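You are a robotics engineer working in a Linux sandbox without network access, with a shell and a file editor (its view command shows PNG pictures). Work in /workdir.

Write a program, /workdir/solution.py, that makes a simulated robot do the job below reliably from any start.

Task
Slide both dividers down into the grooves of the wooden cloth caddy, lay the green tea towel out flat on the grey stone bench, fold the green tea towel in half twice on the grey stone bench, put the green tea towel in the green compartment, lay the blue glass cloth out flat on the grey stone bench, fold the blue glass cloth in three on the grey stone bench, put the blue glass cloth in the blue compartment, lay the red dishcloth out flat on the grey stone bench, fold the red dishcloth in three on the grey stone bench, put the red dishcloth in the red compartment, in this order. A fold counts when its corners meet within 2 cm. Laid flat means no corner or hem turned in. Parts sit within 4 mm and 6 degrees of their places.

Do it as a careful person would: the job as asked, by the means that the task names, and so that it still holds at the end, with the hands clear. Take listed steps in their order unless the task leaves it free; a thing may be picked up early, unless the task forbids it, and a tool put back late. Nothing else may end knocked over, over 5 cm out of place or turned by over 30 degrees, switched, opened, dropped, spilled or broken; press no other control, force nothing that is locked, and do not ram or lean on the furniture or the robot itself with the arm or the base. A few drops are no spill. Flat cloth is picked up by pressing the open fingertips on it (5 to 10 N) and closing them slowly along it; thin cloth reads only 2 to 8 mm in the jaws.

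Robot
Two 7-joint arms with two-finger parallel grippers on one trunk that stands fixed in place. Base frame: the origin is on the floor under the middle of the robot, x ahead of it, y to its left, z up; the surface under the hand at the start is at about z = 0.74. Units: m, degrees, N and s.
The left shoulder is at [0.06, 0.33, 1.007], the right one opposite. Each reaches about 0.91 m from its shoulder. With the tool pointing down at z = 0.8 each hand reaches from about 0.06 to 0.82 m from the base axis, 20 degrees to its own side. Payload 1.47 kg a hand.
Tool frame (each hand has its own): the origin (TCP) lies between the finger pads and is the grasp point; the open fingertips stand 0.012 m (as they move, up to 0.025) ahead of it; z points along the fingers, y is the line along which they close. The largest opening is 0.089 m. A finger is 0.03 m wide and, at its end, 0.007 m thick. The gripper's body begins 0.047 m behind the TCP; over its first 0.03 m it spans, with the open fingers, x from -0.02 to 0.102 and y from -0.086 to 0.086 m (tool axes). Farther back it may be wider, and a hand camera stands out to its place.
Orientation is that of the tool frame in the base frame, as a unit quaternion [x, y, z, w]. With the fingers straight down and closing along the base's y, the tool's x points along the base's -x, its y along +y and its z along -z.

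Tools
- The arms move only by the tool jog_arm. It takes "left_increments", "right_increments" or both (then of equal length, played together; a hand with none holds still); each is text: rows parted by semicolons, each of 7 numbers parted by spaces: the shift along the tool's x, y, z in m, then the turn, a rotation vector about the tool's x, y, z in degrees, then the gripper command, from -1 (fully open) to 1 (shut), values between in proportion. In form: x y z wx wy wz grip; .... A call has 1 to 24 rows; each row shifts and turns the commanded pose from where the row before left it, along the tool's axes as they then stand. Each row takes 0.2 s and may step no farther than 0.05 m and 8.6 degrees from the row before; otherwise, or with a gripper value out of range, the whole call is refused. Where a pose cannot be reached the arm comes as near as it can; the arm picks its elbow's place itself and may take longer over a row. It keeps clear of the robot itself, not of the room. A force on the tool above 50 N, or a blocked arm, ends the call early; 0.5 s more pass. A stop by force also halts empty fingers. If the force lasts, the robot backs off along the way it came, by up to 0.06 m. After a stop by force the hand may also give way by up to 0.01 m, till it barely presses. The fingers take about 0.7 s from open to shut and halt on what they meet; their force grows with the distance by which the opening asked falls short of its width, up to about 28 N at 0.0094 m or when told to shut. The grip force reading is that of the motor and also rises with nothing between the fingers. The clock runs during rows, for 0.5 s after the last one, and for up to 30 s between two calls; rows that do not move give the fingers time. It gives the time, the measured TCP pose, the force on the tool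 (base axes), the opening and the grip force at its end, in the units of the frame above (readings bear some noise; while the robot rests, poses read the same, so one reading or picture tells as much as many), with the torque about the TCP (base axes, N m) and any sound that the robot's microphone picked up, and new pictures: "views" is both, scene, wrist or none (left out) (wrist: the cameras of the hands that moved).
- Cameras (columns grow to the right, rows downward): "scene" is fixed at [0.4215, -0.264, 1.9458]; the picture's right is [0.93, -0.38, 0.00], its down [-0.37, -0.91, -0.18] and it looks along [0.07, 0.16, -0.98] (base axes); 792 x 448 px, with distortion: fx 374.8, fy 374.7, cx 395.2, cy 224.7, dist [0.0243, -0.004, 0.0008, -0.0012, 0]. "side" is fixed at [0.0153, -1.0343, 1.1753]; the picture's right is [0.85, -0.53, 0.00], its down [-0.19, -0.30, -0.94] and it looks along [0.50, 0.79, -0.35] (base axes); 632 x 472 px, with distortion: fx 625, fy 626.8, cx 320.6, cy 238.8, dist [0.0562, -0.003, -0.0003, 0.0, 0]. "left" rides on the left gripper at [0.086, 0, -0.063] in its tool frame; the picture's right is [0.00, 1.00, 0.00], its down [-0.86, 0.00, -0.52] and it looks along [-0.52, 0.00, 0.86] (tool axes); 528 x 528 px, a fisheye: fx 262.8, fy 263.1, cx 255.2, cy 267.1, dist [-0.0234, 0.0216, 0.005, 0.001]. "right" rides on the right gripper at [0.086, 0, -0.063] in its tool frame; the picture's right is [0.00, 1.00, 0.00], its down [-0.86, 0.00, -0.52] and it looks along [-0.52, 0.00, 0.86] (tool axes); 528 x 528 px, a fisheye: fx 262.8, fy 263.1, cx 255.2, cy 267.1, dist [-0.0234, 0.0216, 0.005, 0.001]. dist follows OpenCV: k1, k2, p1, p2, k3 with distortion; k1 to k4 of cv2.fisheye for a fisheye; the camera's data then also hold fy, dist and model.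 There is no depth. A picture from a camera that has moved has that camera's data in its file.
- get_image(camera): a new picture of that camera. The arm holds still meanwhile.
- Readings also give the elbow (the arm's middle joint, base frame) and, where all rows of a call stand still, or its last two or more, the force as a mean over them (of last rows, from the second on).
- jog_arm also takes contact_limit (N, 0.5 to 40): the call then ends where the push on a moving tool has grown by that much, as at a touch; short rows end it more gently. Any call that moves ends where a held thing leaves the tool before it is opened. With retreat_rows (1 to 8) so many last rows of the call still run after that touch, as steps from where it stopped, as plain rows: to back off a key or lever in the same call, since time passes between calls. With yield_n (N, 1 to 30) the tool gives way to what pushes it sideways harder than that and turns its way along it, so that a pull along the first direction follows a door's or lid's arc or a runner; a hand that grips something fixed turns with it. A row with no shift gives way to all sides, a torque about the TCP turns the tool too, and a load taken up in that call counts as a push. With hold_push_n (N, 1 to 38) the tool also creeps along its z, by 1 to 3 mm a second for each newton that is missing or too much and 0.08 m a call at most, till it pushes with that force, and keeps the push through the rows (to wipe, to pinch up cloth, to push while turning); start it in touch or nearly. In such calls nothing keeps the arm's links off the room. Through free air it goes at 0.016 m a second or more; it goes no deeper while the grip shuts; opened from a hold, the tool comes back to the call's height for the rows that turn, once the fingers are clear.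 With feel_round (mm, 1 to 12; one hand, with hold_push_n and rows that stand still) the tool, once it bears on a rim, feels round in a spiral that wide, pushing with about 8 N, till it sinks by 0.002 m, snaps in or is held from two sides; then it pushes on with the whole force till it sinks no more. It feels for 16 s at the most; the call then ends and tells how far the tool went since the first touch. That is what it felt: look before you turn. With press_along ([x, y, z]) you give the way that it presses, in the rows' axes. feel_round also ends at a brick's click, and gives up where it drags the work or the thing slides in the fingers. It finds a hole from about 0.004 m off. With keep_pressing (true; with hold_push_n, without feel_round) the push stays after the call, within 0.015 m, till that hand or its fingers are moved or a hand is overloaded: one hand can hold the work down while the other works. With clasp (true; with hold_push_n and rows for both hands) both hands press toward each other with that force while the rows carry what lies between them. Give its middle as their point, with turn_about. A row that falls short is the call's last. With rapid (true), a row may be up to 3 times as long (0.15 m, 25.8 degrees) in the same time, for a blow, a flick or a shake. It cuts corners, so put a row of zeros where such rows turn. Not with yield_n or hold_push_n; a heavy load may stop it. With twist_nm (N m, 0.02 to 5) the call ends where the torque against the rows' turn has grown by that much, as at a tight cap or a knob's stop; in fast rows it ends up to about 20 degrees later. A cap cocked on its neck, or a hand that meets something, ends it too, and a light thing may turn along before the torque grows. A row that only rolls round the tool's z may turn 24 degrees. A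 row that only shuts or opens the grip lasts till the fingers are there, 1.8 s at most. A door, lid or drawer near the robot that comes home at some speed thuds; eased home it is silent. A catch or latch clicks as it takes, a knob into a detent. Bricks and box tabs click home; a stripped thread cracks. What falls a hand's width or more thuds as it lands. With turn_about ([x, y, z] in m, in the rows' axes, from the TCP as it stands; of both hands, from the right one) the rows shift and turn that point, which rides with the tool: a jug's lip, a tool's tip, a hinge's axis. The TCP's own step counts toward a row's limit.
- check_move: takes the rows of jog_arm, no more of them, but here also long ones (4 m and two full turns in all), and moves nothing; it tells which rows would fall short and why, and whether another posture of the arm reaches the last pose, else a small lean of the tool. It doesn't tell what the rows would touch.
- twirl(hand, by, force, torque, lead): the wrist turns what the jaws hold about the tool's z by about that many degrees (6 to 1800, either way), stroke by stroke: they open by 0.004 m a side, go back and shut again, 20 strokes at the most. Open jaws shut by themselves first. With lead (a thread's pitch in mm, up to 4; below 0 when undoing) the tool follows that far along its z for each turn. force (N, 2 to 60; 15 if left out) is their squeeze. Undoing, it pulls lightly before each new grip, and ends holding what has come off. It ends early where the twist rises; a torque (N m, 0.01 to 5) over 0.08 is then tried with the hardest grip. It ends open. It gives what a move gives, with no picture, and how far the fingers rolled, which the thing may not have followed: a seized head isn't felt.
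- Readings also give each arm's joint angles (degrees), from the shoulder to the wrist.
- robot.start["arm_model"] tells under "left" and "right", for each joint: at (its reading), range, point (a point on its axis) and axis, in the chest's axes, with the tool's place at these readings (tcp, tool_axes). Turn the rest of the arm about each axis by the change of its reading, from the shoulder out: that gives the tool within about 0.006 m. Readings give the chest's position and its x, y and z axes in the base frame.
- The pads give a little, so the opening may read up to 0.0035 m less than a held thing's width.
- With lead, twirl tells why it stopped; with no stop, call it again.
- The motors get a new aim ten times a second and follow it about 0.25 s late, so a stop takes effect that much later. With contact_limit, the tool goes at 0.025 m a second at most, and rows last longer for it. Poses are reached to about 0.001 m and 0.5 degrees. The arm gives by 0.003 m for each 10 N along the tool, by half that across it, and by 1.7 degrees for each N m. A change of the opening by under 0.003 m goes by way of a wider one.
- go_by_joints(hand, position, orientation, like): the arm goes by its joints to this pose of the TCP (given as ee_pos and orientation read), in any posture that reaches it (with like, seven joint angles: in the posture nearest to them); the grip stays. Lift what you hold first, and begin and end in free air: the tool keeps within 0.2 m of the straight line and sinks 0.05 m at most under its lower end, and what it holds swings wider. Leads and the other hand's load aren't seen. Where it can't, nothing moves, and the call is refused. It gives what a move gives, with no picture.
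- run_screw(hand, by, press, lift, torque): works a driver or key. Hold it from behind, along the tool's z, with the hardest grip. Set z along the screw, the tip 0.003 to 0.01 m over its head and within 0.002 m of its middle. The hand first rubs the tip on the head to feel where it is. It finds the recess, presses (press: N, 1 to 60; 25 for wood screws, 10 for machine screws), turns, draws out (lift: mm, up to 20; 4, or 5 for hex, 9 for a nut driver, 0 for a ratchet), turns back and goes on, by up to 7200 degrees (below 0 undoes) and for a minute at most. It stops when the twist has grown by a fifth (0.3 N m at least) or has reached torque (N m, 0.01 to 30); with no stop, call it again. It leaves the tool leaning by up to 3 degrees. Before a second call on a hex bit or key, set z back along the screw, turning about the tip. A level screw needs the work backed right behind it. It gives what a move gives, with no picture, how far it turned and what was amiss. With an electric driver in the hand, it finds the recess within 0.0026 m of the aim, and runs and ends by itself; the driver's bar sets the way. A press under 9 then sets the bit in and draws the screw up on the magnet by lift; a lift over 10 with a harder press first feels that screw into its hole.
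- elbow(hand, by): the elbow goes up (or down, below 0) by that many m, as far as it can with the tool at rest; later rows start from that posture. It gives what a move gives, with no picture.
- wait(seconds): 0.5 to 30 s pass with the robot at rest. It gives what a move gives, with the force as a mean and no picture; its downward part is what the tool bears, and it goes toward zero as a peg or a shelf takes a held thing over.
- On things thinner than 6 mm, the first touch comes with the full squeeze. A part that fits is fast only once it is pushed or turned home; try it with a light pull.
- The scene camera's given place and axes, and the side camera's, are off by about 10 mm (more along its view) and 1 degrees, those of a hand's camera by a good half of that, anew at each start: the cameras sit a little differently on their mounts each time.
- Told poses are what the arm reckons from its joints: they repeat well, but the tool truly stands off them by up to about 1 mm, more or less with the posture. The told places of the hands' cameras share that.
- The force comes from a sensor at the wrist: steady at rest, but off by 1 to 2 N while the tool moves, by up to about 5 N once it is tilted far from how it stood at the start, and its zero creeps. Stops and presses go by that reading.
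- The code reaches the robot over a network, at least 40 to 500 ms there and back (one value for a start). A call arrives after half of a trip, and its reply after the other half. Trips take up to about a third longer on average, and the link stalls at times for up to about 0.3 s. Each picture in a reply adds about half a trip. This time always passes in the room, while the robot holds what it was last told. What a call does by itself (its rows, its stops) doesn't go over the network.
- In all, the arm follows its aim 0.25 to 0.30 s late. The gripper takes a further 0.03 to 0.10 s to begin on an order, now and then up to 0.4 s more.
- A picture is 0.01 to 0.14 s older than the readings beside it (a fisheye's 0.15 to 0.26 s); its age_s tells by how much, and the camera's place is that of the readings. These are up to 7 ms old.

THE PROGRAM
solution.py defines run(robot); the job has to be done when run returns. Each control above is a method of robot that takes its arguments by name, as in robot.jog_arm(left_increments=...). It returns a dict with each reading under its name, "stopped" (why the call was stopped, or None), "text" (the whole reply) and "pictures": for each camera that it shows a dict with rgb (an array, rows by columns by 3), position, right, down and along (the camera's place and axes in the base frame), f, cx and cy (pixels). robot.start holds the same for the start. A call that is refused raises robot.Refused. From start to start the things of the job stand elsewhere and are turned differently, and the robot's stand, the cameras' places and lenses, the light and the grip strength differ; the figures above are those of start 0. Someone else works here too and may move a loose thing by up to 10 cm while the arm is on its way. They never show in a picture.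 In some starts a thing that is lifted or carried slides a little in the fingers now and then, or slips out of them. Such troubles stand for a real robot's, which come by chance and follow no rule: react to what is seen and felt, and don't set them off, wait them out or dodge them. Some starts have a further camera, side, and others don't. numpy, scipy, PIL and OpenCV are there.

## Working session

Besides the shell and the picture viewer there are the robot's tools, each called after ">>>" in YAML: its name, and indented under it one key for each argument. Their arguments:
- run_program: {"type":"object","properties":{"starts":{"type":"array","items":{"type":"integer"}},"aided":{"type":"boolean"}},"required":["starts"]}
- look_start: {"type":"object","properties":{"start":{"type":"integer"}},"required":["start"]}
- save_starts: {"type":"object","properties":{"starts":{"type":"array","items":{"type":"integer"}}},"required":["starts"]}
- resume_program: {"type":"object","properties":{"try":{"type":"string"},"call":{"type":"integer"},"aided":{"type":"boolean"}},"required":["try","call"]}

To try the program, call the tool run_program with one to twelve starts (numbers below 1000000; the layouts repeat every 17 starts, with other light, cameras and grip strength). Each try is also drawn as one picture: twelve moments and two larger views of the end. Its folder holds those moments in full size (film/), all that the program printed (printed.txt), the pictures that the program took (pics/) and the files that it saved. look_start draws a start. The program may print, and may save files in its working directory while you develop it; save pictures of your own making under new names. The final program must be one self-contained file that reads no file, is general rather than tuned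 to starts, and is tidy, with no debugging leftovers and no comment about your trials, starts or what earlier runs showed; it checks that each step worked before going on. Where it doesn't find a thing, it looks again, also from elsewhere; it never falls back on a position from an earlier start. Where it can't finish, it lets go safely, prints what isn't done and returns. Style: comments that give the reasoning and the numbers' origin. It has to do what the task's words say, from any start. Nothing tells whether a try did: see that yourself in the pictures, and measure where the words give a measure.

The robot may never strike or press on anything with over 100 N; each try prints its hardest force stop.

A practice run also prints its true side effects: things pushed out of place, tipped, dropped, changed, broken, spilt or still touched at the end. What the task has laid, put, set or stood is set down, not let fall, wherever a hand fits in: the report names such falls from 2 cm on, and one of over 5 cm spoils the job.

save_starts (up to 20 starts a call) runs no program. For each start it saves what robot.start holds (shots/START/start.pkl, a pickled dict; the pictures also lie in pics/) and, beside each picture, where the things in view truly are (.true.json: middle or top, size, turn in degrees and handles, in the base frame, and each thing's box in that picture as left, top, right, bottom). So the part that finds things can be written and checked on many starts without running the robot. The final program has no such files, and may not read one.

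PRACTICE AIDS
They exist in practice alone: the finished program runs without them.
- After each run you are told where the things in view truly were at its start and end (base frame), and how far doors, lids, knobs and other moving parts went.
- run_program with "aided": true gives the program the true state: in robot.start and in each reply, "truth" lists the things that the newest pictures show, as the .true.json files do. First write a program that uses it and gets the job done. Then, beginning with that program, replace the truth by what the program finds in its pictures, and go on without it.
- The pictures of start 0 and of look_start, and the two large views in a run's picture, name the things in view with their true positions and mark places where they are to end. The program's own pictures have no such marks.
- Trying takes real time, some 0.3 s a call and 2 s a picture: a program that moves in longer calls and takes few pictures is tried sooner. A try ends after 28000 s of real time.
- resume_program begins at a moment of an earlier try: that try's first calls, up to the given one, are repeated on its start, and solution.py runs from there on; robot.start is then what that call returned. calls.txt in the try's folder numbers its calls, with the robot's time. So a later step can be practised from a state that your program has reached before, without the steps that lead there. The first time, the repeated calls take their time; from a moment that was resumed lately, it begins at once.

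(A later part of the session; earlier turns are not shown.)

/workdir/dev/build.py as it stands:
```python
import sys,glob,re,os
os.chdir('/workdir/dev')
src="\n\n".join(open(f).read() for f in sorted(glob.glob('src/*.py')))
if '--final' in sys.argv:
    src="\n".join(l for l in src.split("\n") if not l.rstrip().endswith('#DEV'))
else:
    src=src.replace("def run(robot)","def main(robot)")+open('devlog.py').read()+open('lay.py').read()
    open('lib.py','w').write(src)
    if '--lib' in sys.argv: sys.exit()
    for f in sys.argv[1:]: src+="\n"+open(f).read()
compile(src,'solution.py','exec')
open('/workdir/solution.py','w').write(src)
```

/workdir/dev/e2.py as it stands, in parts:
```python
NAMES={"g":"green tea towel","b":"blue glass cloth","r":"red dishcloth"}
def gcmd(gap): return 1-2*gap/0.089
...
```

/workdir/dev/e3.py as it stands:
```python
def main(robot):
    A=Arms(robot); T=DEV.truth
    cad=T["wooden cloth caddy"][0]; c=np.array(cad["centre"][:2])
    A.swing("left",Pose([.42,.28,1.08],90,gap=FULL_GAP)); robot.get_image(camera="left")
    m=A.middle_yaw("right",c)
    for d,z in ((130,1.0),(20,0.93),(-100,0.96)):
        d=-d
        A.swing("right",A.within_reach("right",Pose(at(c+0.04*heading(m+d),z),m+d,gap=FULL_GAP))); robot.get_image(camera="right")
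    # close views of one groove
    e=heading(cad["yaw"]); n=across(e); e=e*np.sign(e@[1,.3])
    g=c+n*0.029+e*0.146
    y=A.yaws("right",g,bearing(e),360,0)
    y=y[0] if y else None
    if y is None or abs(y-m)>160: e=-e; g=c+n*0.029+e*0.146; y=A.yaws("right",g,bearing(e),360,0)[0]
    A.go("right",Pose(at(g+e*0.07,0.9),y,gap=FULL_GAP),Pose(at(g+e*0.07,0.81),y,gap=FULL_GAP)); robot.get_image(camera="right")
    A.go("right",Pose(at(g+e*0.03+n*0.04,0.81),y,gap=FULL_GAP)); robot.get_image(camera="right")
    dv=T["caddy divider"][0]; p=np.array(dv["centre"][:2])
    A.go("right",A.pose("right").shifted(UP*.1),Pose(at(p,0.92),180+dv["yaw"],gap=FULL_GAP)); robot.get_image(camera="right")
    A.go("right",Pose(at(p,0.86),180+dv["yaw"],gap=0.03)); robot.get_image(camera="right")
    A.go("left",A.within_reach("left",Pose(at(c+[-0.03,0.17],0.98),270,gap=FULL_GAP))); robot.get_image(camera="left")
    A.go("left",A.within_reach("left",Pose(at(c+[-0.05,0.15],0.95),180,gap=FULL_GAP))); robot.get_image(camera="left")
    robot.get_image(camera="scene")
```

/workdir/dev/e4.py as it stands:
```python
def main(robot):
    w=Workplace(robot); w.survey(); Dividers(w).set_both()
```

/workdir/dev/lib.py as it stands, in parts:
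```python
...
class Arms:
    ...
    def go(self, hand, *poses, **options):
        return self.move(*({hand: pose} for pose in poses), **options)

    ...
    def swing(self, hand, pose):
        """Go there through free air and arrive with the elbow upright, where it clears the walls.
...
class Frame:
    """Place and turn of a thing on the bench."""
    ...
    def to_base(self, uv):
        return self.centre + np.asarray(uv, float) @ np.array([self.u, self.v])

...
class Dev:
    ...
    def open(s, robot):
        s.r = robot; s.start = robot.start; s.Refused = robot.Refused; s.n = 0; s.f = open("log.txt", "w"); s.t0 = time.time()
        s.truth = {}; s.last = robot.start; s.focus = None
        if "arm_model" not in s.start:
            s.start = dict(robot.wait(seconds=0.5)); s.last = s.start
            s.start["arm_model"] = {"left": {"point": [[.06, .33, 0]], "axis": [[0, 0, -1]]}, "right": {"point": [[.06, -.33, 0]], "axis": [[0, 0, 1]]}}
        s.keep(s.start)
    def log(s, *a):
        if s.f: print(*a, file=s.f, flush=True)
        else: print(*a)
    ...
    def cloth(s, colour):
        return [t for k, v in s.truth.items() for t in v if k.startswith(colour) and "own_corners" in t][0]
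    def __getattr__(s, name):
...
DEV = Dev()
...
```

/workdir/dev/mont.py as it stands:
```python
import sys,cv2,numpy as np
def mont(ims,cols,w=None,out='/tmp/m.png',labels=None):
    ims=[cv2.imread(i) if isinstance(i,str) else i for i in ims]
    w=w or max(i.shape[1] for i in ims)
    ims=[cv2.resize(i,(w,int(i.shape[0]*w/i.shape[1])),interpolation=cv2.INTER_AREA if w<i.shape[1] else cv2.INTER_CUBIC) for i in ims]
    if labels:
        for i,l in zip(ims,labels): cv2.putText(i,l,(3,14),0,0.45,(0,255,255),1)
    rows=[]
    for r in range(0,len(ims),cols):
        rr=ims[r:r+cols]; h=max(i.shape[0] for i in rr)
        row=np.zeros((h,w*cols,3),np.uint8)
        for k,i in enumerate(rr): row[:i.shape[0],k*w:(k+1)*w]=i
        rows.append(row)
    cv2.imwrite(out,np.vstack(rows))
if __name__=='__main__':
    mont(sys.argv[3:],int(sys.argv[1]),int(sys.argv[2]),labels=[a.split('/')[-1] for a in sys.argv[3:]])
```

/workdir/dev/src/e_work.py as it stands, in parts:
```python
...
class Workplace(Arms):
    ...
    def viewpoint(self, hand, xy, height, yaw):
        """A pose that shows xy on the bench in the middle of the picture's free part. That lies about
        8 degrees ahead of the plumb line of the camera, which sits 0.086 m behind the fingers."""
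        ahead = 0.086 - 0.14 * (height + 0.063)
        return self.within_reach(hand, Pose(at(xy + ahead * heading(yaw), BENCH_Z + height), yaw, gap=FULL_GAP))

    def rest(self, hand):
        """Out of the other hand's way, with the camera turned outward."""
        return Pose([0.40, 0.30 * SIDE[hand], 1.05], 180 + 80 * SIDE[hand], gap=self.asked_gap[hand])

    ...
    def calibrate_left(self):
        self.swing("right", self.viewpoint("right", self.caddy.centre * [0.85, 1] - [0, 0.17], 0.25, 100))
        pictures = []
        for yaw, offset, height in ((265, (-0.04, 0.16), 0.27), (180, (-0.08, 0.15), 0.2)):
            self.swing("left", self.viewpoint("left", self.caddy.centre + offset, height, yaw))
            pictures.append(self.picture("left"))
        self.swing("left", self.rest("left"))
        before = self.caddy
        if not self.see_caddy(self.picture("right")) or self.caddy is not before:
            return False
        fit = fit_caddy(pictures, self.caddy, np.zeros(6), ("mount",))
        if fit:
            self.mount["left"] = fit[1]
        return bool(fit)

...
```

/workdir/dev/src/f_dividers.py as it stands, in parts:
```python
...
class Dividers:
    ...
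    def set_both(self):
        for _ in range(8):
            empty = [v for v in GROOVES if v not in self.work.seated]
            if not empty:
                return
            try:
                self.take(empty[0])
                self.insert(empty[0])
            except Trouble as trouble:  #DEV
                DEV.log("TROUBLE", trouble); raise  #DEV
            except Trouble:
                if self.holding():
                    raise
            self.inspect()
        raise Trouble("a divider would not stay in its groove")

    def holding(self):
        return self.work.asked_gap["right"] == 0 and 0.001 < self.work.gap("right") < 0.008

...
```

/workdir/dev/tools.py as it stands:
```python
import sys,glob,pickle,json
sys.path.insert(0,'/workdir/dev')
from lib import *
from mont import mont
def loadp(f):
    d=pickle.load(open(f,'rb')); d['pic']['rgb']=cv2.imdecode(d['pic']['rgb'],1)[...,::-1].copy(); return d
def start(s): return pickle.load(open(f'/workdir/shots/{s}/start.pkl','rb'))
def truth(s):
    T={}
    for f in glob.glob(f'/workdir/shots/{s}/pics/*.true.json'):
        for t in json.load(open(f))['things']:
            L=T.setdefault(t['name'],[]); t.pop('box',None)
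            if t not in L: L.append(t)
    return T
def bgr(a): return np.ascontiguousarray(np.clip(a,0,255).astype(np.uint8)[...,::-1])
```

View /tmp/m.png

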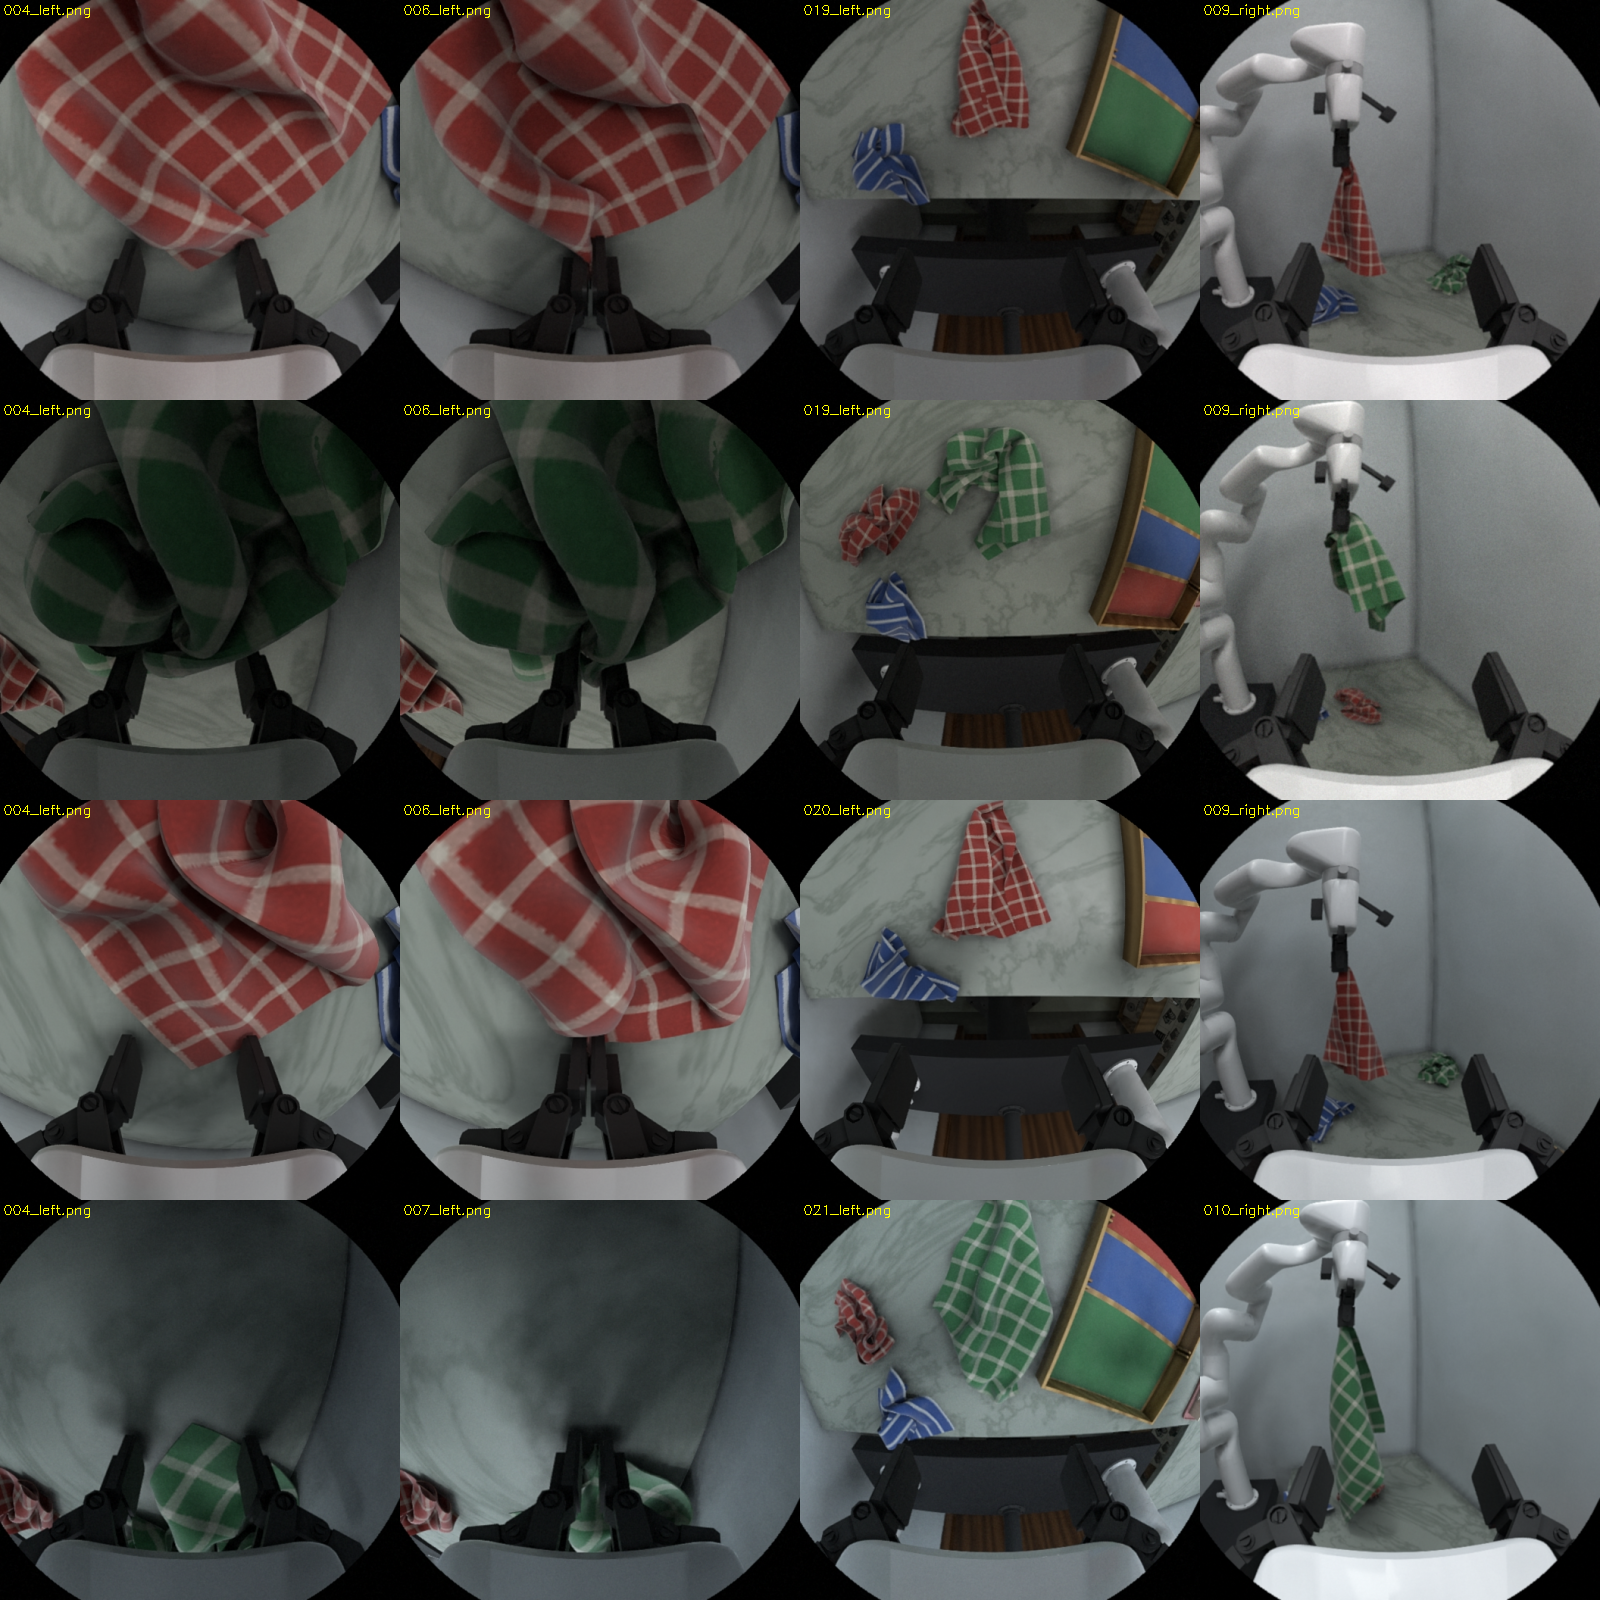

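```bash
cd /workdir/dev && cat > t.py <<'E'
from tools import *
ims=[]
for s in range(17):
    T=truth(s)
    if s==0: print({k:v for k,v in T.items() if 'bench' in k or 'green tea' in k}); print(list(T))
    im=np.full((260,470,3),255,np.uint8); S=330
    P=lambda p:(int((0.65-p[1])*S),int((0.95-p[0])*S))
    def box(t,col):
        f=Frame(*t['centre'][:2],t['yaw']); h=np.array(t['size'][:2])/2
        pts=f.to_base(h*[[1,1],[1,-1],[-1,-1],[-1,1]]); cv2.polylines(im,[np.array([P(p) for p in pts])],True,col,2); return pts
    c=box(T['wooden cloth caddy'][0],(0,100,160))
    for d in T['caddy divider']: box(d,(180,100,180))
    for n,col in (('green tea towel',(0,150,0)),('blue glass cloth',(200,0,0)),('red dishcloth',(0,0,200))):
        t=T[n][0]; cv2.circle(im,P(t['centre']),int(.07*S),col,1)
        for p in t['own_corners']: cv2.circle(im,P(p),2,col,-1)
    for x in np.arange(0.2,0.91,.1): cv2.line(im,P((x,.65)),P((x,-.8)),(225,225,225))
    for y in np.arange(-.7,0.61,.1): cv2.line(im,P((.2,y)),P((.9,y)),(225,225,225) if abs(y)>.01 else (150,150,150))
    b=[v[0] for k,v in T.items() if 'bench' in k]
    print(s,'caddy maxy',c[:,1].max().round(2), [ (x.get('centre'),x.get('top'),x.get('size')) for x in b])
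    cv2.putText(im,str(s),(430,20),0,.6,(0,0,0),2); cv2.rectangle(im,(0,0),(469,259),(0,0,0))
    ims.append(im)
mont(ims,4)
E
python3 t.py
```

```text
{'green tea towel': [{'name': 'green tea towel', 'centre': [0.763, 0.301, 0.764], 'corners': [[0.647, 0.249, 0.756], [0.83, 0.199, 0.766], [0.837, 0.417, 0.741], [0.704, 0.357, 0.743]], 'top_z': 0.822, 'own_corners': [[0.704, 0.357, 0.743], [0.692, 0.221, 0.741], [0.823, 0.194, 0.78], [0.837, 0.417, 0.741]], 'lies_open': 0.24}], 'grey stone bench': [{'name': 'grey stone bench', 'top': [0.562, -0.4, 0.74], 'size': [1.888, 0.564], 'yaw': -90.0}]}
['wooden cloth caddy', 'caddy divider', 'green tea towel', 'grey stone bench', 'green compartment', 'blue glass cloth', 'blue compartment', 'red dishcloth', 'red compartment']
0 caddy maxy 0.04 [(None, [0.562, -0.4, 0.74], [1.888, 0.564])]
1 caddy maxy -0.07 [(None, [0.612, -0.4, 0.74], [1.888, 0.564])]
2 caddy maxy -0.14 [(None, [0.512, -0.4, 0.74], [1.888, 0.564])]
3 caddy maxy -0.09 [(None, [0.512, -0.4, 0.74], [1.888, 0.564])]
4 caddy maxy -0.03 [(None, [0.512, -0.35, 0.74], [1.888, 0.564])]
5 caddy maxy 0.01 [(None, [0.512, -0.35, 0.74], [1.888, 0.564])]
6 caddy maxy -0.2 [(None, [0.562, -0.45, 0.74], [1.888, 0.564])]
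7 caddy maxy -0.02 [(None, [0.512, -0.4, 0.74], [1.888, 0.564])]
8 caddy maxy -0.09 [(None, [0.512, -0.4, 0.74], [1.888, 0.564])]
9 caddy maxy -0.07 [(None, [0.562, -0.35, 0.74], [1.888, 0.564])]
10 caddy maxy -0.11 [(None, [0.512, -0.35, 0.74], [1.888, 0.564])]
11 caddy maxy -0.14 [(None, [0.612, -0.35, 0.74], [1.888, 0.564])]
12 caddy maxy -0.14 [(None, [0.512, -0.4, 0.74], [1.888, 0.564])]
13 caddy maxy -0.01 [(None, [0.612, -0.35, 0.74], [1.888, 0.564])]
14 caddy maxy -0.15 [(None, [0.512, -0.4, 0.74], [1.888, 0.564])]
15 caddy maxy -0.13 [(None, [0.612, -0.4, 0.74], [1.888, 0.564])]
16 caddy maxy -0.06 [(None, [0.512, -0.4, 0.74], [1.888, 0.564])]
```

View /tmp/m.png

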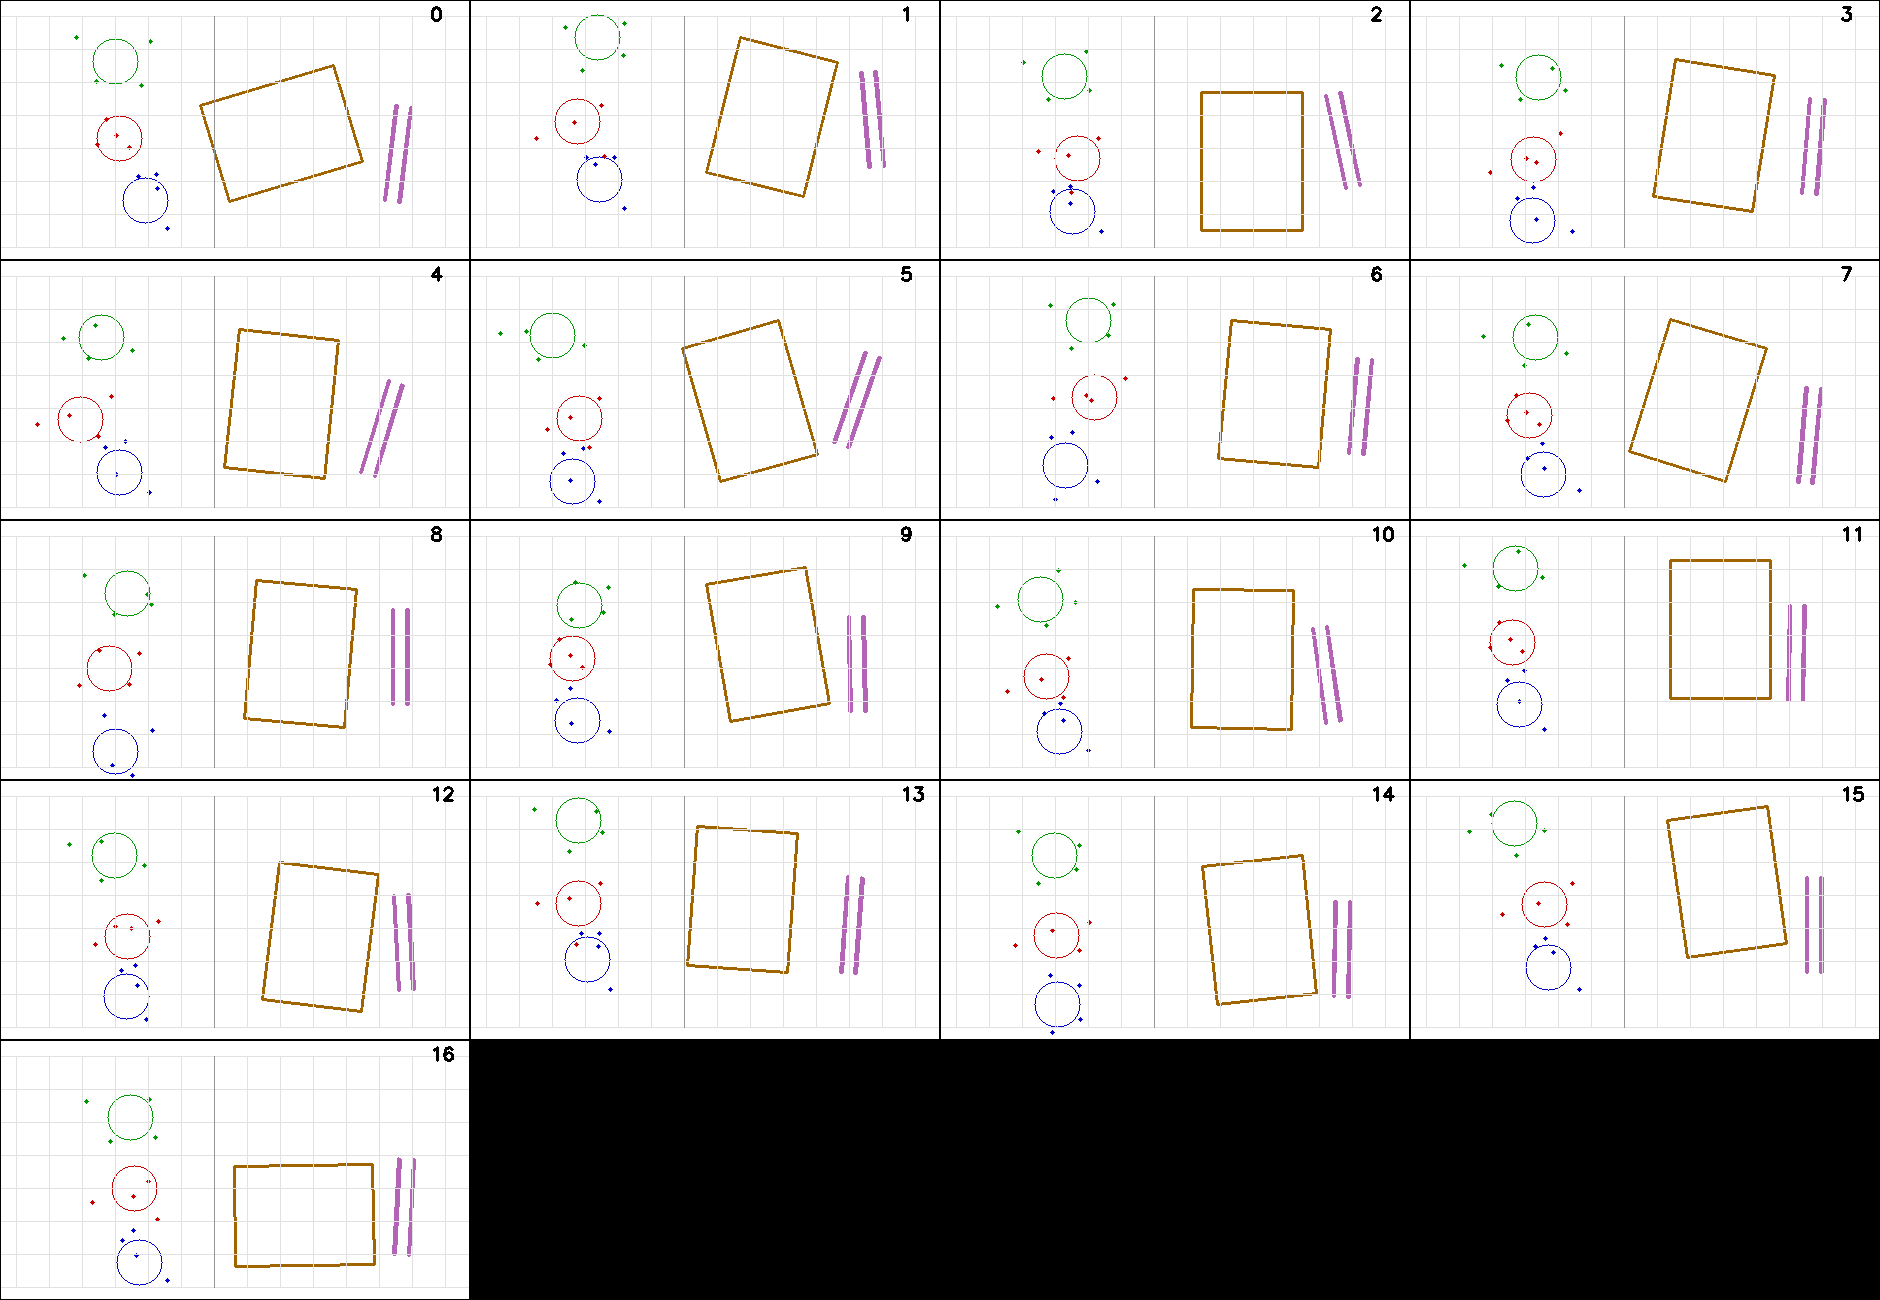

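```bash
cd /workdir/dev && python3 - <<'E'
s=open('src/e_work.py').read()
s=s.replace('''        self.swing("left", self.rest("left"))
        before = self.caddy
''','''        self.swing("left", self.rest("left"))
        self.go("right", self.viewpoint("right", self.caddy.centre, 0.25, 100))
        before = self.caddy
''')
open('src/e_work.py','w').write(s)
s=open('src/f_dividers.py').read()
s=s.replace('''                DEV.log("TROUBLE", trouble); raise  #DEV''','''                DEV.log("TROUBLE", trouble); assert not self.holding()  #DEV''')
open('src/f_dividers.py','w').write(s)
E
python3 build.py e4.py
```

```text
(no output)
```

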